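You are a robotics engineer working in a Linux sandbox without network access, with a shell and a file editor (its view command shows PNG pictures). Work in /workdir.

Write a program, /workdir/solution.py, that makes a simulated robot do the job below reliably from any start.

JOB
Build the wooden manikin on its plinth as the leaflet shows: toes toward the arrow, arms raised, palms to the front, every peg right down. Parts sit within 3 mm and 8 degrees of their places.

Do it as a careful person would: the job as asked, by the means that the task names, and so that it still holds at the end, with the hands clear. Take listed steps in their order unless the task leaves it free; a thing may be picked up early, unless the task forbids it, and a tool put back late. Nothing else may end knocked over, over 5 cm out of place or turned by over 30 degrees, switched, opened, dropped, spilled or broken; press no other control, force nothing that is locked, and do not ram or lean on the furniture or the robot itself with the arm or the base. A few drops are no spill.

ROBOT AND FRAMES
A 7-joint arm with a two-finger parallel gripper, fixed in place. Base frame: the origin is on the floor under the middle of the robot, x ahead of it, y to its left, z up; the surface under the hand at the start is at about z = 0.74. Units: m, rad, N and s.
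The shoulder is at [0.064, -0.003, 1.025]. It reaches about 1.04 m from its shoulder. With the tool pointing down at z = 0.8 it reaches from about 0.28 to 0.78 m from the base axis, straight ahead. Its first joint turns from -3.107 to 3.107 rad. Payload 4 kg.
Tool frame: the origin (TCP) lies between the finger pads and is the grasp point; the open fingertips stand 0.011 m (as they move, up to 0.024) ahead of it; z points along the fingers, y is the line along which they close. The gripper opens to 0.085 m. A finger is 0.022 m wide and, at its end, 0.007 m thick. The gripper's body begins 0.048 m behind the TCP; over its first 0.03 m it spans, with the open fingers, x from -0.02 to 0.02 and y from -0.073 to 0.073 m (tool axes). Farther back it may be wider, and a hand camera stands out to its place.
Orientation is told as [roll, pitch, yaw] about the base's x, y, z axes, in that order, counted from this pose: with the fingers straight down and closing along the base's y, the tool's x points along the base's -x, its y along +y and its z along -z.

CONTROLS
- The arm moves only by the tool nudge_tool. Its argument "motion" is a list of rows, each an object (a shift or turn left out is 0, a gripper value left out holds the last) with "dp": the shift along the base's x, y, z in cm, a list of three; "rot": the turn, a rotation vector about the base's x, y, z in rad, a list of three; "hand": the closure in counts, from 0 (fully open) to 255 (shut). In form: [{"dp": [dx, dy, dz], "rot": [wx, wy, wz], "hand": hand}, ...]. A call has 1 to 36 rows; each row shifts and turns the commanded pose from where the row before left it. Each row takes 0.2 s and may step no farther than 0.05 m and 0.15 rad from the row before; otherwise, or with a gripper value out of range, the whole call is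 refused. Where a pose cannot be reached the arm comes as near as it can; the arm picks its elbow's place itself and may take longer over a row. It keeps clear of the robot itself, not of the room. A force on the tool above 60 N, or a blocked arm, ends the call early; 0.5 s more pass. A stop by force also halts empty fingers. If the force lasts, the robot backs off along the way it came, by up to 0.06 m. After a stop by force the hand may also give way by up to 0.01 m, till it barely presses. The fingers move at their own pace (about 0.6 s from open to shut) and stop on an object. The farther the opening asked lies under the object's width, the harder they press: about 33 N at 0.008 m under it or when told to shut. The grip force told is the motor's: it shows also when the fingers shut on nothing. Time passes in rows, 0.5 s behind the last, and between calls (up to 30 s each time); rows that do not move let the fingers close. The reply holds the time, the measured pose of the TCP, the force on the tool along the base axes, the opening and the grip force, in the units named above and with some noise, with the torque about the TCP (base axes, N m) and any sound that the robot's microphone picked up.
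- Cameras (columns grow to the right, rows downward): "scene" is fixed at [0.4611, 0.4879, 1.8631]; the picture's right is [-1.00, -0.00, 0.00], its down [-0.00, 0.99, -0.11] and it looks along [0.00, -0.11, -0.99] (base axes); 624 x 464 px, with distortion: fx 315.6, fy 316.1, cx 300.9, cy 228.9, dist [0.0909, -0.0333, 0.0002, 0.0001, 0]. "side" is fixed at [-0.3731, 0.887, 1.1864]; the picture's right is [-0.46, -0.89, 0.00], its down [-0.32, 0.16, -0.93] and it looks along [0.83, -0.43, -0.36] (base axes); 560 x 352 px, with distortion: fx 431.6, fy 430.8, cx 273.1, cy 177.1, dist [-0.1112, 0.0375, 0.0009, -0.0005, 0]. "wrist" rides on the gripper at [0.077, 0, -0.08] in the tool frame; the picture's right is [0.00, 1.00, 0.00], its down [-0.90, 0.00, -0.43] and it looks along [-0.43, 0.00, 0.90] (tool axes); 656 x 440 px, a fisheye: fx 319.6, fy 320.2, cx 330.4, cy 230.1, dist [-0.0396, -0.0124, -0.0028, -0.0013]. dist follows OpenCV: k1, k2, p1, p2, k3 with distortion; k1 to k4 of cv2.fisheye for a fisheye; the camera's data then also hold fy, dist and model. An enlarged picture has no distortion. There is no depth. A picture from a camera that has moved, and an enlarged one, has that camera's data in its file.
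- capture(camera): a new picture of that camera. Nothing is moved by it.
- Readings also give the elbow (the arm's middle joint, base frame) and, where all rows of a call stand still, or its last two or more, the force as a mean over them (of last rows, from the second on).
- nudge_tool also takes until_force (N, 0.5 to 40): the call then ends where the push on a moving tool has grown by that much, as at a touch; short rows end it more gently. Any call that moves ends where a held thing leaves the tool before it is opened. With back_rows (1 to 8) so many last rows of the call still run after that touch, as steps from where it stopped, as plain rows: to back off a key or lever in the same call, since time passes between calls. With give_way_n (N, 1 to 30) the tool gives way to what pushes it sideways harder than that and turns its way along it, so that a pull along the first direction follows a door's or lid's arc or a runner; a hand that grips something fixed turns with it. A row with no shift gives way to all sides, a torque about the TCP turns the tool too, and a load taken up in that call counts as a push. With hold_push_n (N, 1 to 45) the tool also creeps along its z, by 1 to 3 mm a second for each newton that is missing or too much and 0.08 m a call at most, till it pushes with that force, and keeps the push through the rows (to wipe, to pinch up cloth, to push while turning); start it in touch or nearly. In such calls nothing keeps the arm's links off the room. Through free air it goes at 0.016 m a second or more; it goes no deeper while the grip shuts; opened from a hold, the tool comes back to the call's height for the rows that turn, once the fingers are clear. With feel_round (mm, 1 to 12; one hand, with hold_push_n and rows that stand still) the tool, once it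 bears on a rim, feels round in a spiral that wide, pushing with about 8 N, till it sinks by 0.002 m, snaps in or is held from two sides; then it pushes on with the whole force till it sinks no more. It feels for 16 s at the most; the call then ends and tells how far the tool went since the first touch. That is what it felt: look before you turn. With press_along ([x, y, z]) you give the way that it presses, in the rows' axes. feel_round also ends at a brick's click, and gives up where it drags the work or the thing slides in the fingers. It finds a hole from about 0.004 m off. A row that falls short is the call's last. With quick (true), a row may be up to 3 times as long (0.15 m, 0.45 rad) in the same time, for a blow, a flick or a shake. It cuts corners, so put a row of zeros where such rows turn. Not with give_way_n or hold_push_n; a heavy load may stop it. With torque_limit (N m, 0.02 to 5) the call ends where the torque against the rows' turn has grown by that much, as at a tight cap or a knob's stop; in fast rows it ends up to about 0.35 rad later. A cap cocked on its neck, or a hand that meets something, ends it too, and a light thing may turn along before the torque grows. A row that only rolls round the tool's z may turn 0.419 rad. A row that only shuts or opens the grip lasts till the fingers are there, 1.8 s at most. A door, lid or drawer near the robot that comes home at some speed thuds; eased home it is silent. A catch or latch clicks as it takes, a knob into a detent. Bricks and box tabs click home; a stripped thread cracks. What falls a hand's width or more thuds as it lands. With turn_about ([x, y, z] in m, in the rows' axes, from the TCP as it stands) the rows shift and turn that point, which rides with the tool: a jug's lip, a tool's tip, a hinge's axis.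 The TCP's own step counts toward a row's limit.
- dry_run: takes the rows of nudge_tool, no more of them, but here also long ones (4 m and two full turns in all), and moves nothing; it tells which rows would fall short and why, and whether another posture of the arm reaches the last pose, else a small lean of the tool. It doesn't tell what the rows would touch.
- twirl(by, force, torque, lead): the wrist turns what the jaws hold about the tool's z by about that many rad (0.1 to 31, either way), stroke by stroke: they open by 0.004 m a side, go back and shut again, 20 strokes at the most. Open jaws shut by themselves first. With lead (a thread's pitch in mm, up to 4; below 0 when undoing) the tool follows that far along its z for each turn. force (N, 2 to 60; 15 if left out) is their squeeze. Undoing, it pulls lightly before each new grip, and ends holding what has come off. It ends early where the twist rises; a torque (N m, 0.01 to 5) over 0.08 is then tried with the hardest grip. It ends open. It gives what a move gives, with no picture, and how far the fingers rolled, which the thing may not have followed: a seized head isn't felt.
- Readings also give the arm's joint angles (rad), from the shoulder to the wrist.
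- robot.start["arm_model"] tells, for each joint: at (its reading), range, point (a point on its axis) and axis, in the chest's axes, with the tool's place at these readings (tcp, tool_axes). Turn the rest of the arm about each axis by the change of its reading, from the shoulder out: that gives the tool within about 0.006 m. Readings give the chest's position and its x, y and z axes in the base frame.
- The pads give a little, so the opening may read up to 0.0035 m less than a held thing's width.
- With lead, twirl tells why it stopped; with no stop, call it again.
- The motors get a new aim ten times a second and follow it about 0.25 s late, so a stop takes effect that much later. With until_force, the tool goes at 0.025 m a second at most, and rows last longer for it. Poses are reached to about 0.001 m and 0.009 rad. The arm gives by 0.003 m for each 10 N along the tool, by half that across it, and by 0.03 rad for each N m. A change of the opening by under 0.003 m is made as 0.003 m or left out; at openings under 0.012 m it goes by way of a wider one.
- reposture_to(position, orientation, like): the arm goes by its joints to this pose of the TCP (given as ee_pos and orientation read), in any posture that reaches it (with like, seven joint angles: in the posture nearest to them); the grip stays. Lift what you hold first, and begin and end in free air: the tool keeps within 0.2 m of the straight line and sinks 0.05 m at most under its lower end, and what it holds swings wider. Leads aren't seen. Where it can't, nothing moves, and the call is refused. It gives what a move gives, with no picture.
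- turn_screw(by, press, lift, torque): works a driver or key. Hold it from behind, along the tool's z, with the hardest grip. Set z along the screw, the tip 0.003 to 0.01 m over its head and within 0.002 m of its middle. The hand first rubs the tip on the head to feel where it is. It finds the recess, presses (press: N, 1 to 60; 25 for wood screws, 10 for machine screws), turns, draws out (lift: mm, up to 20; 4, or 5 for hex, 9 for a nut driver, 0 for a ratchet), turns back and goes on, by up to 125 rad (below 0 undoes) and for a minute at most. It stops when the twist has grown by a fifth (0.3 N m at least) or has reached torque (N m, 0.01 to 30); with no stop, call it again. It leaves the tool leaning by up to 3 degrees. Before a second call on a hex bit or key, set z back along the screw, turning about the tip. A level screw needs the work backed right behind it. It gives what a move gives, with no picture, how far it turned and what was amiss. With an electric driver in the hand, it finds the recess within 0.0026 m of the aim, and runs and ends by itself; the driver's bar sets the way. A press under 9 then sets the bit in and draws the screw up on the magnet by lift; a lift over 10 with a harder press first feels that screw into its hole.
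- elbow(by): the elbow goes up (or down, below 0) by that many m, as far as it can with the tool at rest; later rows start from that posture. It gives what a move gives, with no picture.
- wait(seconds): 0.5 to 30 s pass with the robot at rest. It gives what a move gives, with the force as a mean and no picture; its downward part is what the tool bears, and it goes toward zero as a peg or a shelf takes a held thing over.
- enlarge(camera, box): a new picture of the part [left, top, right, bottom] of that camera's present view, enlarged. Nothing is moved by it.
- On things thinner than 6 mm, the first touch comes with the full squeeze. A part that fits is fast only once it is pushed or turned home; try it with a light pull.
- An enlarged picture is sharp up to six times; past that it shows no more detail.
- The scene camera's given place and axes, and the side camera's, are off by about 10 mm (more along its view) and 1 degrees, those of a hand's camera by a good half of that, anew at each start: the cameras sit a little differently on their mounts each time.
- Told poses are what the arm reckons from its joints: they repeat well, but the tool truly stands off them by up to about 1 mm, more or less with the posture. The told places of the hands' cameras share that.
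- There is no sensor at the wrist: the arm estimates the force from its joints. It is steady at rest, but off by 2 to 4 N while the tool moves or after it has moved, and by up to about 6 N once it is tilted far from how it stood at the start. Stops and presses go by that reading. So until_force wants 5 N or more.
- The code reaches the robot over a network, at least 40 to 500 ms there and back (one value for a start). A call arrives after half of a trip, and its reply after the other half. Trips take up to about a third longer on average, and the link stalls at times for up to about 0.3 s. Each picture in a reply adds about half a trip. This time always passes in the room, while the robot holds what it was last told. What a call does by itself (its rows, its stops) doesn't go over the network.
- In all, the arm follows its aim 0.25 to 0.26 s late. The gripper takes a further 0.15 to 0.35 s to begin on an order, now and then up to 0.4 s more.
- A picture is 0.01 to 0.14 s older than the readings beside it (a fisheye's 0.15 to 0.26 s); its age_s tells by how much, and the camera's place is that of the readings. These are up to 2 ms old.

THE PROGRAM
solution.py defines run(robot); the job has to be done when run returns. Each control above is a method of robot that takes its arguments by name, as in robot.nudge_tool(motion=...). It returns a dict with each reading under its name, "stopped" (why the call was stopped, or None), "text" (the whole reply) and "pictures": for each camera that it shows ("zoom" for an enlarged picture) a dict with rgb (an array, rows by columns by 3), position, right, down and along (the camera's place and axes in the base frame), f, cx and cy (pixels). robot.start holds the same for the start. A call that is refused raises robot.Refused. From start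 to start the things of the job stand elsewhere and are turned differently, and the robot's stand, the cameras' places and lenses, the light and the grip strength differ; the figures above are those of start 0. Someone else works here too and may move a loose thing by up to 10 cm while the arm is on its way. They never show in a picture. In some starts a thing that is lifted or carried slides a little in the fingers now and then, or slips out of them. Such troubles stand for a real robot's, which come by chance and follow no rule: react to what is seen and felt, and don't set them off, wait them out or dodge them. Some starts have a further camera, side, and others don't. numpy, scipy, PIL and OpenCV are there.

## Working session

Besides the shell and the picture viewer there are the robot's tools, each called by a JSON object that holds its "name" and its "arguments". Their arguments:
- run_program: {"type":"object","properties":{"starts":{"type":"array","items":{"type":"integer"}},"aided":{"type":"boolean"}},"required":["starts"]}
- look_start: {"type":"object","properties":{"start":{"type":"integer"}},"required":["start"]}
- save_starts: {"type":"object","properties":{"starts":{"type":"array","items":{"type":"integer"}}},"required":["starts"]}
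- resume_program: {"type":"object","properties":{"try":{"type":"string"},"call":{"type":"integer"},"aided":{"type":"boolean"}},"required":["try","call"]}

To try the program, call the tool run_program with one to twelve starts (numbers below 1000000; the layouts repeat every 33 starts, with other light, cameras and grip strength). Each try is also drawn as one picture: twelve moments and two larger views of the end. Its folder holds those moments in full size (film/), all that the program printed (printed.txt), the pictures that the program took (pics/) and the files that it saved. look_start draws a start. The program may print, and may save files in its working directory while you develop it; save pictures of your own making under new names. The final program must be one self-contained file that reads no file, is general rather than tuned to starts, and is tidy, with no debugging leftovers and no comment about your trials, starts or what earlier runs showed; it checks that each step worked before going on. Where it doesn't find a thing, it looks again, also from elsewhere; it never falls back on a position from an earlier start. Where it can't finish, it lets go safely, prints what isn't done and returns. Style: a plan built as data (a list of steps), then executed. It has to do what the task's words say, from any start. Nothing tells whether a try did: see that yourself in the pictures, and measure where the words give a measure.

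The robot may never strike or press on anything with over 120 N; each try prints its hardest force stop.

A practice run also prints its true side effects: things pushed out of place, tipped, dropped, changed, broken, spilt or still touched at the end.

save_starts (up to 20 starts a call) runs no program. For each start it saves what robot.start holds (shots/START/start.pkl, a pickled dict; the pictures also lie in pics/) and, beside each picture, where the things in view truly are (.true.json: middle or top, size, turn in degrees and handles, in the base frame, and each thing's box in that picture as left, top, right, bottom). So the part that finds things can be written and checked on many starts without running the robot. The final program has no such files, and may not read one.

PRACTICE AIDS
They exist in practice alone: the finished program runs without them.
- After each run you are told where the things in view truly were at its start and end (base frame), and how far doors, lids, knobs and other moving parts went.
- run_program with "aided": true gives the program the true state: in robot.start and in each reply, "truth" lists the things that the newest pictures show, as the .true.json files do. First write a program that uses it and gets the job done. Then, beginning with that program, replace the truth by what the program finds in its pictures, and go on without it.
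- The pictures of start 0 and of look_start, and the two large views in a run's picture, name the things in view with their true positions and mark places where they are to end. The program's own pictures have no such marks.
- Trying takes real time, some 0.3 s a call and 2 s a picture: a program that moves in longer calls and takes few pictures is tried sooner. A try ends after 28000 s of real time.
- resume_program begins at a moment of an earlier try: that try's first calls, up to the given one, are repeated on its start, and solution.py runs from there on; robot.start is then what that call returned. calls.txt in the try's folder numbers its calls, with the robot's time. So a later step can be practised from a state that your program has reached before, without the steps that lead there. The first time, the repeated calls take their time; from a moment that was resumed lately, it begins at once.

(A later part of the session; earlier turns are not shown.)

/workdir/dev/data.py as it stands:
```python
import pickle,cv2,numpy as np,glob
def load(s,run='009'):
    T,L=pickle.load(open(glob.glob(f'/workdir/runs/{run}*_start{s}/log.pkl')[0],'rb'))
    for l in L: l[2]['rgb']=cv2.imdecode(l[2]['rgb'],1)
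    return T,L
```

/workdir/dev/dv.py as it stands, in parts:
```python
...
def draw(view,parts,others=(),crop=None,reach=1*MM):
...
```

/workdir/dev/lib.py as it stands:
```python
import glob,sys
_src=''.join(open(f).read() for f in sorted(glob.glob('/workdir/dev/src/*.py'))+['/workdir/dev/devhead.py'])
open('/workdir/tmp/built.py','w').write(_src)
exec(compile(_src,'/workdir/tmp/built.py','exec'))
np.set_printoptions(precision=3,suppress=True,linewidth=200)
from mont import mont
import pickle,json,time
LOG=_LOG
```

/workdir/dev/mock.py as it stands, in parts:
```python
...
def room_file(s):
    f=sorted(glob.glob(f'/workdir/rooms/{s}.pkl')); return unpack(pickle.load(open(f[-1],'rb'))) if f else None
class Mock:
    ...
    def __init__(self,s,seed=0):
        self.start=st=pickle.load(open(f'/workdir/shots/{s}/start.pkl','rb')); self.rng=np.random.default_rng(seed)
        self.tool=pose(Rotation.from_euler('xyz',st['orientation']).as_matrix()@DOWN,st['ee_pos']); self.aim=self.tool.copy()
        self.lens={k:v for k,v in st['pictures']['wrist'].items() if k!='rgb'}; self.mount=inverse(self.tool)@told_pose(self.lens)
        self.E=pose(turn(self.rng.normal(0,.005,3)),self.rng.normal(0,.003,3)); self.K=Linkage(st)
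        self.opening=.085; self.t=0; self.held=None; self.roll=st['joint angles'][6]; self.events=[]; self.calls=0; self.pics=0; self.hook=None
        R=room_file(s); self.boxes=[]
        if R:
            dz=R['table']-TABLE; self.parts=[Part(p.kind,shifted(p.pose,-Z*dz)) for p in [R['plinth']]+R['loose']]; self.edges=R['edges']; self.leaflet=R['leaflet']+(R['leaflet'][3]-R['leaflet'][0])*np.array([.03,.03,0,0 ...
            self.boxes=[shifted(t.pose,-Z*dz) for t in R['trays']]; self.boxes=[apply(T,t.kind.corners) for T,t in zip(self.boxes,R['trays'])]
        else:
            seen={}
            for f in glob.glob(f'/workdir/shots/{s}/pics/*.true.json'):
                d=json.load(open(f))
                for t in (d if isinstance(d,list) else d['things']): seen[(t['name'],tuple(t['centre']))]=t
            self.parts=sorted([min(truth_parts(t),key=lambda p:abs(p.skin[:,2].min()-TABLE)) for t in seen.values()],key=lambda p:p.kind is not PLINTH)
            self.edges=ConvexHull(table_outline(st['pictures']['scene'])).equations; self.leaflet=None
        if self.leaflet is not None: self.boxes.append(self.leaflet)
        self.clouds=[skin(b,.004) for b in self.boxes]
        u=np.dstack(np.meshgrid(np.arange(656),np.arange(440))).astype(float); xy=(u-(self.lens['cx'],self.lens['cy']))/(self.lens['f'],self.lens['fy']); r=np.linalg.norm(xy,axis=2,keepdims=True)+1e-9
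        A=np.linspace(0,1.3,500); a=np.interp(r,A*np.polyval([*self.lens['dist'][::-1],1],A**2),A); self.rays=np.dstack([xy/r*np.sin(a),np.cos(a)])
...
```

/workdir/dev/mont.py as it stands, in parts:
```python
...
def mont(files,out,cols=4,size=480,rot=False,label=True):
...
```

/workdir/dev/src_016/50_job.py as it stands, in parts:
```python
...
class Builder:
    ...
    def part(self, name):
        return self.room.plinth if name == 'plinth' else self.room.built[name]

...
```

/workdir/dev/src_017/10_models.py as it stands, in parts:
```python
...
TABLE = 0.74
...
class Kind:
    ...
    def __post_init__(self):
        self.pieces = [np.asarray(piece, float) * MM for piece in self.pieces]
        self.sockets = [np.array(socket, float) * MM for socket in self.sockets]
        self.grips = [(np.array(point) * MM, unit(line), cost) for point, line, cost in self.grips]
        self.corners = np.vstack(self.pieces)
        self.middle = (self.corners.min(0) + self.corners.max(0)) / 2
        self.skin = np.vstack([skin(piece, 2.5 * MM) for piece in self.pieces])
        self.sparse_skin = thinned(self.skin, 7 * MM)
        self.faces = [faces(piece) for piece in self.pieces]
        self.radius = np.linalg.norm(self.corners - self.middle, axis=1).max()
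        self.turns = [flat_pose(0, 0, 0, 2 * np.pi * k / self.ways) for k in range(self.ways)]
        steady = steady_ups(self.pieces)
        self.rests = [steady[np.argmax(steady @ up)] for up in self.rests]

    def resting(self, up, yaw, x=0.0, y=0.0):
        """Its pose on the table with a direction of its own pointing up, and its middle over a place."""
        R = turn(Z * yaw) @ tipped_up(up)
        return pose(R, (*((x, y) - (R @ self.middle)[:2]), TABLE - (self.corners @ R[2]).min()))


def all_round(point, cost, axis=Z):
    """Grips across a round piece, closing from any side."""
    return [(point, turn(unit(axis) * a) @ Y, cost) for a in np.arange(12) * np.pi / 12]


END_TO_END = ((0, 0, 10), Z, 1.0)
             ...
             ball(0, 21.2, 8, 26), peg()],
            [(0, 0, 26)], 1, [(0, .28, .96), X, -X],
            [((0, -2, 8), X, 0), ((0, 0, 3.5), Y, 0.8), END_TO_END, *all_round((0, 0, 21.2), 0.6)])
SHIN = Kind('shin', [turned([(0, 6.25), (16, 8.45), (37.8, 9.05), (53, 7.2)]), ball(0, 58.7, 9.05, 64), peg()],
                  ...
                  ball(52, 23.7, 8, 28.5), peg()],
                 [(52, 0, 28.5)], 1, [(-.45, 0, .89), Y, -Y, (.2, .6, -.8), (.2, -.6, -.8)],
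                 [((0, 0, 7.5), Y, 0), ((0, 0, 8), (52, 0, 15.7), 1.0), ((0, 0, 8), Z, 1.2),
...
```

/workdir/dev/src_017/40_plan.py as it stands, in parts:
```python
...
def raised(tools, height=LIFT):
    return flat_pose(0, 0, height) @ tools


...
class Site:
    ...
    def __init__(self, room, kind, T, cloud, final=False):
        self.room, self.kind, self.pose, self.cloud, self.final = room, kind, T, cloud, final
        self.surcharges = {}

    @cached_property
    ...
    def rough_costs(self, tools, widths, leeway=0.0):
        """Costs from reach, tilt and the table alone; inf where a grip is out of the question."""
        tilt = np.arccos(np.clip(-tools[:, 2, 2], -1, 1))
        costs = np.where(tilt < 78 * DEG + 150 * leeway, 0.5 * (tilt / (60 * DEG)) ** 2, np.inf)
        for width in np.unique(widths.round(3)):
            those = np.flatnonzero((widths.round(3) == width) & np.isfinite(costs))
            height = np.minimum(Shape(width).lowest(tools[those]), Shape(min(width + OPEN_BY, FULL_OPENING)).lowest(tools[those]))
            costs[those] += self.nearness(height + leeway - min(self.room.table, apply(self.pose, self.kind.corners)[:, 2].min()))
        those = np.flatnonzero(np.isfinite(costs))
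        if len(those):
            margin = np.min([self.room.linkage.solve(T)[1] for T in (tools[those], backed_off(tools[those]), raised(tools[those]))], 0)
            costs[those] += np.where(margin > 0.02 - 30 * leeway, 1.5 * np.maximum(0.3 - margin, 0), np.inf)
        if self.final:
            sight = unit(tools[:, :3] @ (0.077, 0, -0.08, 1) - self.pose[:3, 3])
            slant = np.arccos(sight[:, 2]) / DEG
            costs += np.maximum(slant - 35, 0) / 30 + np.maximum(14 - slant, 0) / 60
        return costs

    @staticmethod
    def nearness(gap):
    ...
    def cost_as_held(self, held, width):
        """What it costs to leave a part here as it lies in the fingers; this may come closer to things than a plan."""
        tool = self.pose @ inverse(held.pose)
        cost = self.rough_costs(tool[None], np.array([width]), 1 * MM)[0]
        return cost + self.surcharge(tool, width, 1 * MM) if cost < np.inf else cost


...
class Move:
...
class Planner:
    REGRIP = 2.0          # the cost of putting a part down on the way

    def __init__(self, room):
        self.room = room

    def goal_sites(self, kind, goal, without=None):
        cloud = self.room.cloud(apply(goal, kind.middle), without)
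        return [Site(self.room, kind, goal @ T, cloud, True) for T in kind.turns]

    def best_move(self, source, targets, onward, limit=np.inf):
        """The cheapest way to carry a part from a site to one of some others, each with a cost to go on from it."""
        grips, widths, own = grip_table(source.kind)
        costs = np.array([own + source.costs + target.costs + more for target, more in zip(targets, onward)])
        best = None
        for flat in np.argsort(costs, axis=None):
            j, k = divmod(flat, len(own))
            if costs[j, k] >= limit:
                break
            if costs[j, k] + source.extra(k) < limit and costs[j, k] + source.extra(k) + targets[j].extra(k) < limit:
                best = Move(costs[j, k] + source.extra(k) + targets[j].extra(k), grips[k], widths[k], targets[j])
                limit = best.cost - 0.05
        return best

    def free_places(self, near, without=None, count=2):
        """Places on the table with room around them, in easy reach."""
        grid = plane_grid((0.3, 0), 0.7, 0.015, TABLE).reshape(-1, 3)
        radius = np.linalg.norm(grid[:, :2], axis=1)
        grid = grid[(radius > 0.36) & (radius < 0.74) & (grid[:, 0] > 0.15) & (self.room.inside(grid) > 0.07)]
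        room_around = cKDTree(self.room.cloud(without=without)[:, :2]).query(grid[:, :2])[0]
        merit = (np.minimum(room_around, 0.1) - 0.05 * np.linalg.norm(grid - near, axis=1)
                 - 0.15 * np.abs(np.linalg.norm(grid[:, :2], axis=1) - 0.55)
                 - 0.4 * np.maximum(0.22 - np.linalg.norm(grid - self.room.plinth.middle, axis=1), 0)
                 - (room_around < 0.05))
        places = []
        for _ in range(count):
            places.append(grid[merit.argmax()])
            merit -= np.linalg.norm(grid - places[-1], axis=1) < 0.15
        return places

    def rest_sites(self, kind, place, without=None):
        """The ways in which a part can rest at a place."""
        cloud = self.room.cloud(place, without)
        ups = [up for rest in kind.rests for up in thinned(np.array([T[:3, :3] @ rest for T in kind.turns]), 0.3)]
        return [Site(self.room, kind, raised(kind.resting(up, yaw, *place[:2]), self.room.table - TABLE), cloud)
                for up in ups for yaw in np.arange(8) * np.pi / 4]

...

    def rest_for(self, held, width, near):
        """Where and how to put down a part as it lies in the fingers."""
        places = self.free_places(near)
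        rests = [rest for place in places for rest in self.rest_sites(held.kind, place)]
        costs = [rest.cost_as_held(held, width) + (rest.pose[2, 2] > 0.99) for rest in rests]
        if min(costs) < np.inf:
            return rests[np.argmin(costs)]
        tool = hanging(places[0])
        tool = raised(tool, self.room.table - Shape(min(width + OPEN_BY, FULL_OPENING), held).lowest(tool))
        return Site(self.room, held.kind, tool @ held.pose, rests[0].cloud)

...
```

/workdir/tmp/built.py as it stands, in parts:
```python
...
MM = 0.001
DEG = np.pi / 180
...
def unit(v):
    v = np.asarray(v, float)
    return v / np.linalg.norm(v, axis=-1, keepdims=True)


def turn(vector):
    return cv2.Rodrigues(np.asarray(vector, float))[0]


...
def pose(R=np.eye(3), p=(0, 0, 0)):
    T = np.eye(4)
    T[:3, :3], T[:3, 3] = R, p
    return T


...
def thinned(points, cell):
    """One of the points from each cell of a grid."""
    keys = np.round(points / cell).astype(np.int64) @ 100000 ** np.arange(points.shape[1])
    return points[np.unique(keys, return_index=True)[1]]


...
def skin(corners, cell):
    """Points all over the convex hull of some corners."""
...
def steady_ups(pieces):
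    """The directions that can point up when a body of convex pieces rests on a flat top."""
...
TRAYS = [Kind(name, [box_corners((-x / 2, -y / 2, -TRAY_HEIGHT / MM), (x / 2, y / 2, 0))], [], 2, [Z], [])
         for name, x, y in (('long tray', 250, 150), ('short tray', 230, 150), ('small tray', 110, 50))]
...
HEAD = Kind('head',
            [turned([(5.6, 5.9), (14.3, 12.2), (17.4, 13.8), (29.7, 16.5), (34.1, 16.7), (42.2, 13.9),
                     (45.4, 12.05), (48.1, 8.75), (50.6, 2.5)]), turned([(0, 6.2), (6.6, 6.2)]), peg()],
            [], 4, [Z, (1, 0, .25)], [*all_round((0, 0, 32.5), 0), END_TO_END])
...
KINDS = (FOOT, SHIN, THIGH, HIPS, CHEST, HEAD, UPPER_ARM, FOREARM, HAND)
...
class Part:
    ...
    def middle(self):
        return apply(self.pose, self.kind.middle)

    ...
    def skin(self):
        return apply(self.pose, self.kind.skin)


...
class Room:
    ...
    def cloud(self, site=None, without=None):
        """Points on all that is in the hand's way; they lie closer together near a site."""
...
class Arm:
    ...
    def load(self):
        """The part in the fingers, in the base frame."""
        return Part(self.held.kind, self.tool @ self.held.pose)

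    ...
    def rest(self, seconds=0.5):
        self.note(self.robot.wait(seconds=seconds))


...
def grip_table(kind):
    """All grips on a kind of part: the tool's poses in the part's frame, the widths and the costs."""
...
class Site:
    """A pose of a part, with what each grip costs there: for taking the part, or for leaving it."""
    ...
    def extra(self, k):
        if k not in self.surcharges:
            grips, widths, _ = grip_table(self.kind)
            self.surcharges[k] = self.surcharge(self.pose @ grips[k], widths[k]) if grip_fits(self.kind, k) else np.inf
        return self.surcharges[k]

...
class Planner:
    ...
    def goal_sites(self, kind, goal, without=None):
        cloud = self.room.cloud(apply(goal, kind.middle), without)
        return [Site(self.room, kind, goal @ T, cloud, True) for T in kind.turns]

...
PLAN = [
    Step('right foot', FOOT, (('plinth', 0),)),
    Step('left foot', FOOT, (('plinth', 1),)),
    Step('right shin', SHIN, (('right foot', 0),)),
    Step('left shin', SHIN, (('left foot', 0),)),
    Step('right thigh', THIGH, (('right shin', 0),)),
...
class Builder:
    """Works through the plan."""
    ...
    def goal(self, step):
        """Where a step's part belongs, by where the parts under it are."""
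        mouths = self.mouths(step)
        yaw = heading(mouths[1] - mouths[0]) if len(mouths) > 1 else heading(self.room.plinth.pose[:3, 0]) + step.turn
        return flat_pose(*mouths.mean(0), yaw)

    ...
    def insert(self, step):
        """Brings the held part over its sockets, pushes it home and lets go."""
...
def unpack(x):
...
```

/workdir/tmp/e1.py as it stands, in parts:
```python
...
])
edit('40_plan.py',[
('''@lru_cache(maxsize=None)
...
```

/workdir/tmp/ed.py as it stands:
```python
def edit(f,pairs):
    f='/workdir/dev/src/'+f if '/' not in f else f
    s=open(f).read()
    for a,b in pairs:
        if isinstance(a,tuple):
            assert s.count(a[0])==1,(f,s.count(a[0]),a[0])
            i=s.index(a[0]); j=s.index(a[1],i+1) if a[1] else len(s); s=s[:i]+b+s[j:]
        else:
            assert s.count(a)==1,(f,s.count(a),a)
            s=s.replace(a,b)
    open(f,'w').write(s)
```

```bash
cd /workdir; sed -n '/== left hand/,/SITS/p' runs/017_start1/log.txt | cut -c1-120 | head -24;  sed -n '/== right foot/,/SITS/p' runs/017_start14/log.txt | grep -v seek | cut -c1-120;  grep -A12 -E "== right thigh" runs/017_start0/log.txt | head -14 | cut -c1-140; grep -c touch runs/017_start*/log.txt
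```

```text
1564 == left hand cost 0.13 final w 11.4 tilts 15 15 tcp [ 3.24  0.   31.07]
1573    at pick [-0.01  0.32  0.05] [-0.03  0.18  0.09] 0.96
1580    open 6.4 [ 0.7   0.14 -0.3 ]
1581    closed 11.5 for 11.4 [-0.2 -0.2 -1.6] 40.8
1594       seek [-0.  0. -0.] [0. 0. 0.] 0.39
1594       seek [-0.48 -0.33 -0.37] [-0.64  0.09  0.33] 0.56
1594       seek [-0.53 -0.36 -0.32] [-0.6   0.11 -0.24] 0.61
1594    socket forearm [ 0.14 -0.41  0.09] [0.04 0.42 0.  ] 0.73
1607    lined up 1 [0.3  0.25 0.04] [-0.16 -0.07  0.17]
1607       seek [0. 0. 0.] [0. 0. 0.] 0.47
1607       seek [ 0.05 -0.06  0.13] [ 0.12 -0.33 -0.69] 0.56
1607       seek [-1.92 -0.59 -0.81] [  1.2  -44.61   0.67] 0.58
1607    slid? 22.4 mm, 0.47 -> 0.58
1612    lined up 0 [0.29 0.24 0.04] [-0.17 -0.06  0.17]
1616    down to -1.6 [0.2 0.2 2.2]
1617       seek [-0.  0.  0.] [0. 0. 0.] 0.45
1617       seek [ 0.04 -0.06  0.08] [ 0.27 -0.38 -0.85] 0.52
1617       seek [-1.7  -0.61 -0.8 ] [  1.63 -46.41   0.66] 0.62
1617    slid? 23.0 mm, 0.45 -> 0.62
1617    miss [ 0.46  0.42 -1.98]
1637    socket forearm [ 0.65 -0.36 -0.04] [-0.2   0.17 -0.09] 0.74
1637    SITS left hand [ 0.17 -0.07  0.19] [0.42 1.   1.47] 0.59
 460 == right foot cost 0.76 final w 15.8 tilts 2 15 tcp [-0.    4.52 38.06]
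 467    at pick [ 0.03 -0.21 -0.09] [-0.45  0.33 -0.51] 0.96
 471    open 5.3 [-0.09  0.01 -0.82]
 472    closed 15.2 for 15.8 [-2.   1.6  2.2] 35.8
 483    socket plinth [-0.72  0.35  0.11] [-0.08  0.04 -0.09] 0.96
 488    lined up 0 [-0.15  0.3   0.47] [ 0.03  0.15 -0.17]
 488    slid? 0.5 mm, 1.00 -> 1.01
 490    lined up 0 [-0.17  0.3   0.46] [ 0.04  0.16 -0.17]
 493       stopped: touch [-2.   0.1  2.6]
 493    down to 8.5 [ 0.3  1.2 -2.8]
 495    slid? 0.3 mm, 1.02 -> 1.02
 495    miss [0.28 0.2  9.47]
 503    socket plinth [-0.04 -0.12  0.03] [ 0.16 -0.11 -0.04] 0.97
 509    lined up 0 [ 0.27  0.09 -0.39] [ 0.19 -0.03  0.11]
 509    slid? 0.4 mm, 1.01 -> 1.01
 511    lined up 0 [ 0.25 -0.02 -0.39] [ 0.19 -0.03  0.1 ]
 514       stopped: touch [-3.3  1.5  2.5]
 514    down to 8.2 [-1.8  0.6  0.9]
 515    slid? 0.3 mm, 1.01 -> 1.02
 515    miss [0.42 0.43 8.67]
 520    lined up 1 [0.31 0.03 0.71] [ 0.21 -0.04  0.11]
 524       stopped: touch [-0.9  0.8  0.8]
 524    down to 9.0 [-0.3 -0.2  0.1]
 525    slid? 0.2 mm, 1.00 -> 1.01
 525    miss [1.14 0.31 9.46]
 537    lined up 4 [ 0.03 -0.07  0.46] [0.1  0.39 0.24]
 541    down to -0.0 [ 1.8 -0.9  4.1]
 542    slid? 0.5 mm, 0.94 -> 1.01
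 542    miss [-0.11  0.49  0.04]
 563    socket plinth [0.09 0.21 0.11] [0.08 0.07 0.12] 0.85
 563    SITS right foot [0.01 0.25 0.27] [-0.1   0.1   0.08] 0.90
 790 == right thigh cost 2.71 final w 20.8 tilts 27 60 tcp [17.57  0.   69.85]
 798    at pick [-0.06 -0.49  0.18] [ 0.07 -0.19 -0.01] 0.90
 804       stopped: touch [-1.7 -2.7  1.9]
 804    closed 26.9 for 20.8 [-1.7 -2.7  1.9] 0.0
 807 TROUBLE the fingers did not close on the thigh
 821    plinth [ 0.32 -0.01 -0.25] 0.77
 830    socket shin [-0.24 -0.07  0.07] [-0.02  0.06 -0.19] 0.87
 830    SITS left thigh [0.05 0.07 0.42] [ 0.14 -0.29 -1.98] 0.85
 840    socket foot [-0.24 -0.48  0.32] [ 0.3   0.35 -0.01] 0.89
 840    SITS right shin [ 0.03  0.04 -0.01] [ 0.16 -0.06 -0.82] 0.84
 878    small tray 0.96 [506.41 224.75 749.1 ] [-0.09  0.04 -0.  ]
 878    long tray 0.96 [651.29 284.89 749.1 ] [-0.81  0.96 -0.  ]
 878    short tray 0.88 [287.71 689.32 749.1 ] [-2.55 -1.36 -0.  ]
--
runs/017_start0/log.txt:2
runs/017_start1/log.txt:5
runs/017_start12/log.txt:0
runs/017_start14/log.txt:7
runs/017_start15/log.txt:4
runs/017_start17/log.txt:4
runs/017_start3/log.txt:9
runs/017_start6/log.txt:0
```

```bash
cd /workdir; ls runs/017_start14 | grep -E "k0[0-3]" | tr '\n' ' '
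```

```text
k001_wide.pkl k002_plinth.pkl k003_sight.pkl k004_room.pkl k005_aim.pkl k006_over.pkl k007_over.pkl k008_down.pkl k009_sits.pkl k010_aim.pkl k011_over.pkl k012_over.pkl k013_down.pkl k014_aim.pkl k015_over.pkl k016_over.pkl k017_down.pkl k018_over.pkl k019_down.pkl k020_over.pkl k021_down.pkl k022_sits.pkl k023_aim.pkl k024_over.pkl k025_over.pkl k026_down.pkl k027_sits.pkl k028_aim.pkl k029_over.pkl k030_over.pkl k031_down.pkl k032_aim.pkl k033_over.pkl k034_over.pkl k035_down.pkl k036_over.pkl k037_down.pkl k038_sits.pkl k039_aim.pkl 
```

```bash
cd /workdir; sed -n '/== left upper arm/,/no way/p' runs/017_start17/log.txt | cut -c1-130 | head -40; cat tmp/p2.py; cat tmp/room.py; ls runs/017_start17 | grep -E "gone|again|miss"
```

```text
1580 == left upper arm cost 2.22 final w 16.1 tilts 29 41 tcp [ 15.86 -10.66  31.35]
1597    at pick [ 0.15 -0.02 -0.01] [ 0.02 -0.07  0.28] 0.03
1597 TROUBLE a upper arm is not where it was
1612    plinth [ 0.28 -0.33  0.02] 0.83
1626    socket chest [0.06 0.47 0.31] [-0.01  0.35  0.49] 0.91
1626    SITS right upper arm [0.03 0.06 0.12] [-0.96 -1.29  0.38] 0.75
1638    socket chest [-0.12  0.27 -0.91] [-0.    0.12  0.01] 0.78
1638    SITS head [ 0.01  0.24 -0.07] [-0.   -0.16 -0.11] 0.86
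1667    long tray 0.96 [650.21 212.97 749.18] [-0.78 -1.48  0.  ]
1667    short tray 0.95 [300.95 615.14 749.18] [-0.03 -0.25  0.  ]
1667    small tray 0.91 [507.01 153.17 749.18] [-1.86  0.23 -0.  ]
1667   heap [109]
1692    spot [762.17  89.89] upper arm [774.06  87.67 755.96] 0.91
1692         lead inf tilt 168
1692 TROUBLE there is no way to take a upper arm
import os; os.environ['OMP_NUM_THREADS']=os.environ['OPENBLAS_NUM_THREADS']='1'
import sys; sys.path.insert(0,'/workdir/dev')
from mock import *
LOG[0]=sys.stdout
def builder(s):
    robot=Mock(s); B=Builder(robot); R=room_file(s)
    for k in ('table','edges','leaflet','trays','plinth','loose'): setattr(B.room,k,R[k])
    B.room.unknown_height=0
    return B
if __name__=='__main__':
  for s in map(int,sys.argv[1:]):
    B=builder(s); room=B.room; print('start',s,room.plinth.pose[:3,3],heading(room.plinth.pose[:3,0])/DEG)
    for step in PLAN[:4]:
        room.loose.remove(next(p for p in room.loose if p.kind is step.kind)); room.built[step.name]=Part(step.kind,B.goal(step))
    for other in (None,0,1):
      for j in (0,1):
        if other==j: continue
        room.built={k:v for k,v in room.built.items() if 'thigh' not in k}
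        if other is not None: room.built[PLAN[4+other].name]=Part(THIGH,B.goal(PLAN[4+other]))
        G=B.planner.goal_sites(THIGH,B.goal(PLAN[4+j]))[0]; own=grip_table(THIGH)[2]
        tilt=np.round(np.arccos(np.clip(-G.tools[:,2,2],-1,1))/DEG); out=[]
        for t in (30,45,60,75):
            ks=[k for k in np.flatnonzero((tilt==t)&np.isfinite(G.costs)) if np.isfinite(G.extra(k))]
            out.append((t,int(((tilt==t)&np.isfinite(G.costs)).sum()),len(ks),round(min([own[k]+G.costs[k]+G.extra(k) for k in ks],default=9),2)))
        print(other,j,out)
import sys; sys.path.insert(0,'/workdir/dev')
from dv import *
import glob
def room_picture(R,size=900):
    im=np.full((size,size,3),255,np.uint8); c=R['plinth'].pose[:2,3]; k=size/1.1
    f=lambda P:np.round((np.c_[-(P[:,1]-c[1]),-(P[:,0]-c[0])]*k+size/2)).astype(np.int32)
    for t in R['trays']:
        for q in f(t): cv2.circle(im,tuple(map(int,q)),1,(120,120,120),-1)
    if R['leaflet'] is not None: cv2.polylines(im,[cv2.convexHull(f(R['leaflet']))],True,(255,0,0),1)
    for p in [R['plinth']]+R['loose']:
        for piece in p.pieces: cv2.polylines(im,[cv2.convexHull(f(piece))],True,(0,100,255),1)
    cv2.circle(im,tuple(map(int,f(np.zeros((1,2)))[0])),30,(0,0,0),1)
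    return im
if __name__=='__main__':
    mont([room_picture(unpack(pickle.load(open(f,'rb')))) for f in sys.argv[1:]],'/workdir/tmp/a.png',min(3,len(sys.argv)-1),800 if len(sys.argv)<4 else 660)
k003_miss.pkl
k004_miss.pkl
k005_miss.pkl
k006_miss.pkl
k007_miss.pkl
k008_miss.pkl
k009_miss.pkl
k010_miss.pkl
k011_miss.pkl
k012_miss.pkl
k013_miss.pkl
k014_miss.pkl
k070_gone.pkl
k073_again.pkl
```

```bash
cd /workdir; cat > tmp/room.py <<'E'
import sys; sys.path.insert(0,'/workdir/dev')
from dv import *
import glob
def room_picture(R,size=900,c=None,span=1.1,extra=()):
    im=np.full((size,size,3),255,np.uint8); c=R['plinth'].pose[:2,3] if c is None else c; k=size/span
    f=lambda P:np.round((np.c_[-(P[:,1]-c[1]),-(P[:,0]-c[0])]*k+size/2)).astype(np.int32)
    if R['leaflet'] is not None: cv2.polylines(im,[cv2.convexHull(f(R['leaflet']))],True,(255,0,0),1)
    for p in [R['plinth']]+R['loose']+R['trays']+list(R.get('built',{}).values()):
        for piece in p.pieces: cv2.polylines(im,[cv2.convexHull(f(piece))],True,(120,120,120) if p.kind in TRAYS else (0,100,255),1)
    for piece in extra: cv2.polylines(im,[cv2.convexHull(f(piece))],True,(0,160,0),1)
    for r in (.07,.4,.6,.8): cv2.circle(im,tuple(map(int,f(np.zeros((1,2)))[0])),int(r*k),(200,200,200),1)
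    return im
if __name__=='__main__':
    mont([room_picture(unpack(pickle.load(open(f,'rb')))) for f in sys.argv[1:]],'/workdir/tmp/a.png',min(3,len(sys.argv)-1),800 if len(sys.argv)<4 else 660)
E
cat > tmp/n1.py <<'E'
from room import *
ims=[];ims2=[]
for s,xy in ((6,(.296,.596)),(12,(.179,.713)),(14,(.599,.332)),(17,(.767,.055))):
    R=unpack(pickle.load(open(f'/workdir/rooms/{s}.pkl','rb'))); ims.append(room_picture(R,450,span=1.0))
    S=unpack(pickle.load(open(glob.glob(f'/workdir/runs/017_start{s}/*sight.pkl')[0],'rb')))
    p,vs=min(S,key=lambda f:np.linalg.norm(f[0].middle[:2]-xy)); ims2.append(draw(vs[0],[p])); print(s,p.pose[2,:3],p.middle,np.hypot(*xy))
mont(ims+ims2,'/workdir/tmp/a.png',4,450)
E
cd tmp; python3 n1.py
```

```text
6 [-0.995 -0.095 -0.002] [0.297 0.596 0.75 ] 0.6654562344737631
12 [ 0.996 -0.084 -0.014] [0.18  0.712 0.749] 0.7351258395676212
14 [ 0.196  0.566 -0.801] [0.599 0.333 0.754] 0.6848539990392113
17 [-0.453 -0.     0.892] [0.768 0.055 0.749] 0.7689694402250327
```

View /workdir/tmp/a.png

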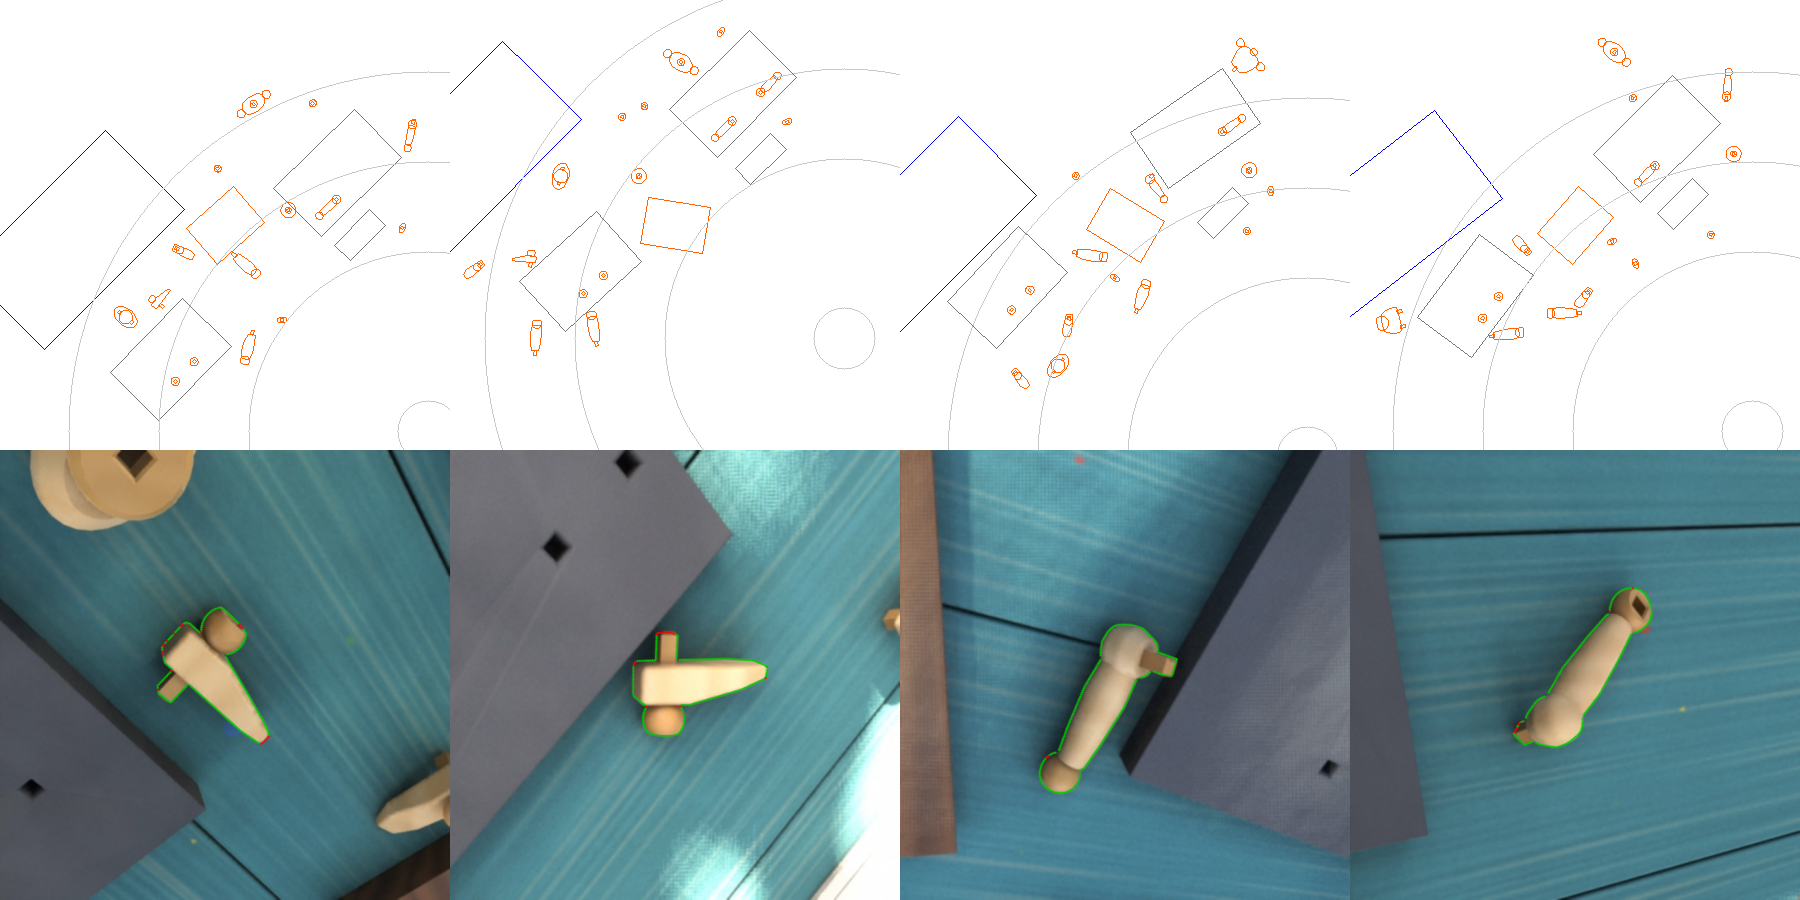

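```bash
cd /workdir/tmp; cat > p2.py <<'E'
import os; os.environ['OMP_NUM_THREADS']=os.environ['OPENBLAS_NUM_THREADS']='1'
import sys; sys.path.insert(0,'/workdir/dev')
from mock import *
LOG[0]=sys.stdout
def builder(s,upto=0,keep_part=None):
    robot=Mock(s); B=Builder(robot); R=room_file(s)
    for k in ('table','edges','leaflet','trays','plinth','loose'): setattr(B.room,k,R[k])
    room=B.room; room.unknown_height=0
    for step in ([PLAN[i] for i in upto] if isinstance(upto,list) else PLAN[:upto]):
        c=[p for p in room.loose if p.kind is step.kind]
        if keep_part is not None: c.sort(key=lambda p:-np.linalg.norm(p.middle[:2]-keep_part))
        if c: room.loose.remove(c[0])
        room.built[step.name]=Part(step.kind,B.goal(step))
    return B
E
cat > p3.py <<'E'
from p2 import *
for k in KINDS:
    print(k.name,len(grip_table(k)[0]),'rests',np.round(k.rests,2).tolist())
    if k.ways<4 or k is HEAD:
        hull=ConvexHull(k.corners); hulls=[ConvexHull(p) for p in k.pieces]; w=np.average([skin(p,3*MM).mean(0) for p in k.pieces],0,[h.volume for h in hulls])
        out=[]
        for u in thinned(steady_ups(k.pieces),.15):
            h=lambda v:(w@v-(k.corners@v).min()); a=np.cross(u,unit((.3,.5,.7))); 
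            m=min(max(h(turn(turn(u*b)@unit(a)*t)@u) for t in np.arange(1,13)*2*DEG)-h(u) for b in np.arange(24)*np.pi/12)
            if m>.03*MM and (k.ways==1 or u[0]>-.01 and u[1]>-.01): out.append((np.round(u,2).tolist(),round(m*1e3,2)))
        print('    ',out)
for s,upto,i,xy in ((6,[0],1,(.296,.596)),(12,[1],0,(.179,.713)),(14,list(range(9))+[10],9,(.599,.332))):
    B=builder(s,upto,xy); room=B.room; part=min(room.loose,key=lambda p:np.linalg.norm(p.middle[:2]-xy)); P=Planner(room)
    src=Site(room,part.kind,part.pose,room.cloud(part.middle,part)); g,w,own=grip_table(part.kind)
    ok=[k for k in np.flatnonzero(np.isfinite(src.costs)) if np.isfinite(src.extra(k))]
    G=P.goal_sites(part.kind,B.goal(PLAN[i]),part)[0]; okg=[k for k in np.flatnonzero(np.isfinite(G.costs)) if np.isfinite(G.extra(k))]
    from collections import Counter
    d=lambda ks,S:Counter((round(w[k]*1e3),int(round(np.arccos(-(S.pose@g[k])[2,2])/DEG/15)*15)) for k in ks)
    print(s,np.isfinite(src.costs).sum(),dict(d(ok,src)),'\n   goal',dict(d(okg,G)))
E
python3 p3.py
```

```text
foot 6480 rests [[-0.0, 0.28, 0.96], [1.0, -0.09, 0.01], [-1.0, -0.09, 0.01]]
     [([-0.26, 0.49, -0.83], np.float64(0.05)), ([0.26, 0.49, -0.83], np.float64(0.37)), ([-0.0, 0.53, -0.85], np.float64(0.33)), ([-0.0, -0.96, -0.29], np.float64(0.2)), ([-0.0, -1.0, -0.0], np.float64(0.68)), ([-1.0, -0.09, 0.01], np.float64(2.28)), ([1.0, -0.09, 0.01], np.float64(2.67)), ([-0.0, -0.83, 0.56], np.float64(0.6)), ([-0.0, 0.28, 0.96], np.float64(0.5))]
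shin 10800 rests [[-0.0, 0.0, 1.0], [0.99, 0.1, 0.03]]
thigh 10800 rests [[-0.0, -0.0, 1.0], [0.99, -0.1, 0.05]]
hips 6048 rests [[0.0, 0.0, 1.0], [-0.06, 0.99, -0.1]]
     [([0.0, 0.0, -1.0], np.float64(2.46)), ([0.0, 0.0, 1.0], np.float64(0.14))]
chest 6480 rests [[-0.0, -0.0, 1.0], [0.06, 0.98, 0.2]]
     [([0.0, -0.0, -1.0], np.float64(0.68)), ([0.06, 0.98, 0.2], np.float64(1.62)), ([-0.0, -0.0, 1.0], np.float64(0.09))]
head 5616 rests [[-0.0, 0.0, 1.0], [0.97, -0.1, 0.21]]
     [([-0.0, -0.0, -1.0], np.float64(0.13)), ([0.97, 0.1, 0.21], np.float64(0.27)), ([0.93, 0.28, 0.21], np.float64(0.12)), ([0.86, 0.46, 0.21], np.float64(0.09)), ([0.76, 0.62, 0.21], np.float64(0.14)), ([0.62, 0.76, 0.21], np.float64(0.22)), ([0.1, 0.97, 0.21], np.float64(0.21)), ([0.28, 0.93, 0.21], np.float64(0.11)), ([0.46, 0.86, 0.21], np.float64(0.11)), ([-0.0, 0.0, 1.0], np.float64(0.09))]
upper arm 11664 rests [[-0.45, 0.0, 0.89], [-0.01, 1.0, -0.03], [-0.01, -1.0, -0.03], [0.2, 0.59, -0.78], [0.2, -0.59, -0.78]]
     [([0.21, 0.02, -0.98], np.float64(0.67)), ([0.21, -0.39, -0.9], np.float64(0.64)), ([0.2, -0.59, -0.78], np.float64(0.44)), ([0.2, 0.59, -0.78], np.float64(0.35)), ([-0.01, -1.0, -0.03], np.float64(0.74)), ([-0.01, 1.0, -0.03], np.float64(0.73)), ([-0.13, -0.93, 0.34], np.float64(1.22)), ([-0.13, 0.93, 0.34], np.float64(1.11)), ([-0.45, 0.0, 0.89], np.float64(0.6)), ([-0.45, 0.14, 0.88], np.float64(0.69))]
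forearm 10800 rests [[-0.0, -0.0, 1.0], [1.0, 0.1, -0.01]]
hand 1296 rests [[0.0, 0.0, 1.0], [-0.05, 1.0, -0.03]]
     [([0.0, -0.0, -1.0], np.float64(0.12)), ([0.0, 0.0, 1.0], np.float64(0.12))]
6 38 {(51, 15): 2, (51, 0): 6, (36, 15): 8, (36, 0): 4, (36, 30): 2, (36, 45): 2, (16, 15): 3} 
   goal {(15, 0): 2, (15, 15): 1, (16, 0): 77, (16, 15): 146, (16, 30): 32, (16, 45): 23, (16, 60): 3}
12 24 {(16, 0): 2, (16, 15): 2} 
   goal {(15, 0): 2, (15, 15): 2, (15, 30): 4, (15, 45): 2, (15, 60): 1, (16, 0): 86, (16, 15): 135, (16, 30): 93, (16, 45): 44, (16, 60): 22, (16, 75): 7}
14 53 {(72, 30): 2, (72, 15): 1, (72, 0): 3} 
   goal {(16, 15): 60, (16, 45): 45, (16, 60): 34, (16, 75): 12, (16, 30): 45}
```

```bash
cd /workdir/tmp; cat > e2.py <<'E'
from ed import edit
edit('40_plan.py',[
(('    def best_move(self','    def free_places'),'''    def best_move(self, source, targets, onward, limit=np.inf):
        """The cheapest way to carry a part from a site to one of some others, each with a cost to go on from it."""
        grips, widths, own = grip_table(source.kind)
        usable = np.flatnonzero(own + source.costs < limit)
        costs = np.array([target.costs[usable] + more for target, more in zip(targets, onward)]) + (own + source.costs)[usable]
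        best, open_ways = None, np.argwhere(costs < limit)
        for j, i in open_ways[np.argsort(costs[costs < limit])]:
            cost, k = costs[j, i], usable[i]
            if cost >= limit:
                break
            if cost + source.extra(k) < limit and cost + source.extra(k) + targets[j].extra(k) < limit:
                best = Move(cost + source.extra(k) + targets[j].extra(k), grips[k], widths[k], targets[j])
                limit = best.cost - 0.05
        return best

'''),
(('    def rest_sites(self','    def rest_for'),'''    def rest_sites(self, kind, place, part=None):
        """The ways in which a kind of part can rest at a place; with a part, also the way in which that lies now."""
        cloud = self.room.cloud(place, part)
        ups = [up for rest in kind.rests for up in thinned(np.array([T[:3, :3] @ rest for T in kind.turns]), 0.3)]
        if part and max(up @ part.pose[2, :3] for up in ups) < np.cos(8 * DEG):
            ups.append(kind.steady[np.argmax(kind.steady @ part.pose[2, :3])])
        return [Site(self.room, kind, raised(kind.resting(up, yaw, *place[:2]), self.room.table - TABLE), cloud)
                for up in ups for yaw in np.arange(8) * np.pi / 4]

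    def next_move(self, part, goal):
        """The next thing to do with a loose part: into its place if that goes well, else to a better rest."""
        source = Site(self.room, part.kind, part.pose, self.room.cloud(part.middle, part))
        goals = self.goal_sites(part.kind, goal, part)
        best = self.best_move(source, goals, np.zeros(len(goals)))
        if best and best.cost < 3.2:
            return best
        for place in self.free_places(part.middle, part):
            rests = self.rest_sites(part.kind, place, part)
            targets, onward = goals, np.zeros(len(goals))
            for _ in range(4):
                moves = [self.best_move(rest, targets, onward) for rest in rests]
                targets = goals + rests
                onward = np.r_[np.zeros(len(goals)),
                               [move.cost + rest.risk if move else np.inf for rest, move in zip(rests, moves)]]
                best = self.best_move(source, targets, onward, best.cost if best else np.inf) or best
                if best:
                    return best
        return None

'''),
('costs = [rest.cost_as_held(held, width) + (rest.pose[2, 2] > 0.99) for rest in rests]','costs = [rest.cost_as_held(held, width) + rest.risk for rest in rests]'),
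('''    REGRIP = 2.0          # the cost of putting a part down on the way

''',''),
('''        self.surcharges = {}
''','''        self.risk = 3.0 if T[2, 2] > 0.99 else 2.0      # the cost of putting the part down here; on its peg it may topple
        self.surcharges = {}
'''),
('''            costs += np.maximum(slant - 35, 0) / 30 + np.maximum(14 - slant, 0) / 60
''','''            costs += np.maximum(slant - 35, 0) / 30 + np.maximum(14 - slant, 0) / 60
            if not self.kind.sockets:   # only its peg shows how it lies in the fingers
                costs += np.maximum(33 - slant, 0) / 12
'''),
])
edit('10_models.py',[
('''        steady = steady_ups(self.pieces)
        self.rests = [steady[np.argmax(steady @ up)] for up in self.rests]''','''        self.steady = steady_ups(self.pieces)
        self.rests = [self.steady[np.argmax(self.steady @ up)] for up in self.rests]'''),
('[(0, .28, .96), X, -X],','[(0, .28, .96), X, -X, (0, -.83, .56), -Y],'),
('''[((0, -2, 8), X, 0), ((0, 0, 3.5), Y, 0.8), END_TO_END, *all_round((0, 0, 21.2), 0.6)])''','''[((0, -2, 8), X, 0), ((0, -27, 4.5), X, 0.6), ((0, 0, 3.5), Y, 0.8), END_TO_END,
             ((0, -18, 6), (0, -.14, 1), 0.8), ((0, -27, 4.5), (0, -.13, 1), 0.8), *all_round((0, 0, 21.2), 0.6)])'''),
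('[(-.45, 0, .89), Y, -Y, (.2, .6, -.8), (.2, -.6, -.8)],','''
                 [(-.45, 0, .89), *((x, side * y, z) for x, y, z in ((-.13, .93, .34), Y, (.2, .6, -.8)) for side in (1, -1))],'''),
])
E
python3 e2.py; sed -i 's/\[(52, 0, 28.5)\], 1, $/[(52, 0, 28.5)], 1,/' ../dev/src/10_models.py
cat > p4.py <<'E'
from p2 import *
def chain(B,part,step,verbose=False):
    out=[]
    for n in range(6):
        m=Planner(B.room).next_move(part,B.goal(step))
        if not m:
            src=Site(B.room,part.kind,part.pose,B.room.cloud(part.middle,part))
            return out+['NOGRIP' if not any(np.isfinite(src.extra(k)) for k in np.flatnonzero(np.isfinite(src.costs))) else 'NOPATH']
        out.append('%.1f w%.0f t%.0f/%.0f>%s'%(m.cost,m.width*1e3,*[np.arccos(-(T@m.grip)[2,2])/DEG for T in (part.pose,m.target.pose)],'goal' if m.target.final else np.round(m.target.pose[2,:3],1).tolist()))
        if m.target.final: return out
        part.pose=m.target.pose
    return out+['LOOP']
if __name__=='__main__':
  for s,upto,i,xy in ((6,[0],1,(.296,.596)),(12,[1],0,(.179,.713)),(14,list(range(9))+[10],9,(.599,.332)),(17,list(range(10)),10,(.767,.055))):
    B=builder(s,upto,xy); room=B.room; part=min(room.loose,key=lambda p:np.linalg.norm(p.middle[:2]-xy)); t=time.time()
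    if s==17: part.pose=part.kind.resting(unit((.21,.02,-.98)),-8*DEG,.774,.088)
    print(s,chain(B,part,PLAN[i]),round(time.time()-t))
E
python3 p4.py
```

```text
6 ['8.9 w9 t10/75>[0.0, -1.0, 0.0]', '3.9 w20 t0/34>[0.0, -0.8, 0.6]', '1.1 w16 t41/15>goal'] 2
12 ['11.5 w11 t5/5>[1.0, -0.1, 0.0]', '7.9 w9 t10/75>[0.0, -1.0, 0.0]', '2.6 w16 t30/60>goal'] 3
14 ['16.5 w72 t5/7>[0.2, 0.6, -0.8]', '12.3 w72 t54/2>[-0.0, 1.0, -0.0]', '7.1 w72 t2/21>[-0.1, 0.9, 0.3]', '2.7 w16 t9/62>goal'] 3
17 ['NOPATH'] 2
```

```bash
cd /workdir/tmp; sed -i 's/for _ in range(4):\n                moves/XX/' ../dev/src/40_plan.py; python3 - <<'E'
from ed import edit
edit('40_plan.py',[('''            for _ in range(4):
                moves''','''            for _ in range(6):
                moves''')])
import json,glob
from collections import defaultdict
D=defaultdict(list)
for s in range(33):
    seen={}
    for f in glob.glob(f'/workdir/shots/{s}/pics/*.true.json'):
        d=json.load(open(f))
        for t in (d if isinstance(d,list) else d['things']): seen[(t['name'],tuple(t['centre']))]=t
    for t in seen.values():
        if t['tilt']>3: D[(t['name'][8:],round(t['tilt']/4)*4)].append(s)
for k in sorted(D): print(k,D[k] if len(D[k])<20 else len(D[k]))
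E
python3 p4.py | tail -1
```

```text
('chest', 56) [1]
('chest', 80) [14, 15, 26]
('foot', 12) [16]
('foot', 16) 59
('foot', 88) [6, 12, 21, 30, 31]
('forearm', 88) [30]
('forearm', 92) [22]
('hand', 92) [24, 30]
('head', 8) [18]
('hips', 8) [0]
('hips', 96) [17, 32]
('thigh', 88) 63
('thigh', 100) [17, 21, 23]
('upper arm', 4) [27]
('upper arm', 24) [11, 13, 28]
('upper arm', 28) [0, 5, 6, 16, 17, 18, 20]
('upper arm', 144) [14]
17 ['NOPATH'] 2
```

```bash
cd /workdir/tmp; cat > p5.py <<'E'
from p2 import *
from collections import Counter
B=builder(17,list(range(10)),(.767,.055)); room=B.room; part=min(room.loose,key=lambda p:np.linalg.norm(p.middle[:2]-(.767,.055)))
part.pose=part.kind.resting(unit((.21,.02,-.98)),-8*DEG,.774,.088); print(part.pose[2,:3],room.table)
P=Planner(room); src=Site(room,part.kind,part.pose,room.cloud(part.middle,part)); g,w,own=grip_table(part.kind)
d=lambda S:dict(Counter((round(w[k]*1e3),int(round(np.arccos(-(S.pose@g[k])[2,2])/DEG/15)*15)) for k in np.flatnonzero(np.isfinite(S.costs)) if np.isfinite(S.extra(k))))
print(d(src)); pl=P.free_places(part.middle,part); print(pl)
rests=P.rest_sites(part.kind,pl[0],part)
for i in range(0,len(rests),8):
    print(np.round(rests[i].pose[2,:3],2),[ (lambda m: round(m.cost,1) if m else None)(P.best_move(src,rests[i:i+8],np.zeros(8)))],[min([(lambda m: round(m.cost,1) if m else 99)(P.best_move(r,rests[j:j+8],np.zeros(8))) for r in rests[i:i+8]]) for j in range(0,len(rests),8)])
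E
python3 p5.py | sed 's/np.float64//g'
```

```text
[ 0.209  0.02  -0.978] 0.7404259736789252
{(18, 15): 4, (16, 15): 3, (16, 0): 7}
[array([0.585, 0.015, 0.74 ]), array([ 0.705, -0.075,  0.74 ])]
[-0.45  0.    0.89] [None] [(0.1), 99, 99, 99, 99, 99, 99, 99]
[-0.13  0.93  0.34] [None] [99, (1.5), 99, (2.4), 99, 99, 99, 99]
[-0.13 -0.93  0.34] [None] [99, 99, (1.5), 99, (2.4), 99, 99, 99]
[-0.01  1.   -0.03] [None] [99, (2.4), 99, (1.0), 99, (2.9), 99, 99]
[-0.01 -1.   -0.03] [None] [99, 99, (2.4), 99, (1.0), 99, (2.9), 99]
[ 0.2   0.59 -0.78] [None] [99, 99, 99, (2.9), 99, (1.1), 99, 99]
[ 0.2  -0.59 -0.78] [None] [99, 99, 99, 99, (2.9), 99, (1.1), 99]
[ 0.21  0.02 -0.98] [(0.8)] [99, 99, 99, 99, 99, 99, 99, (0.5)]
```

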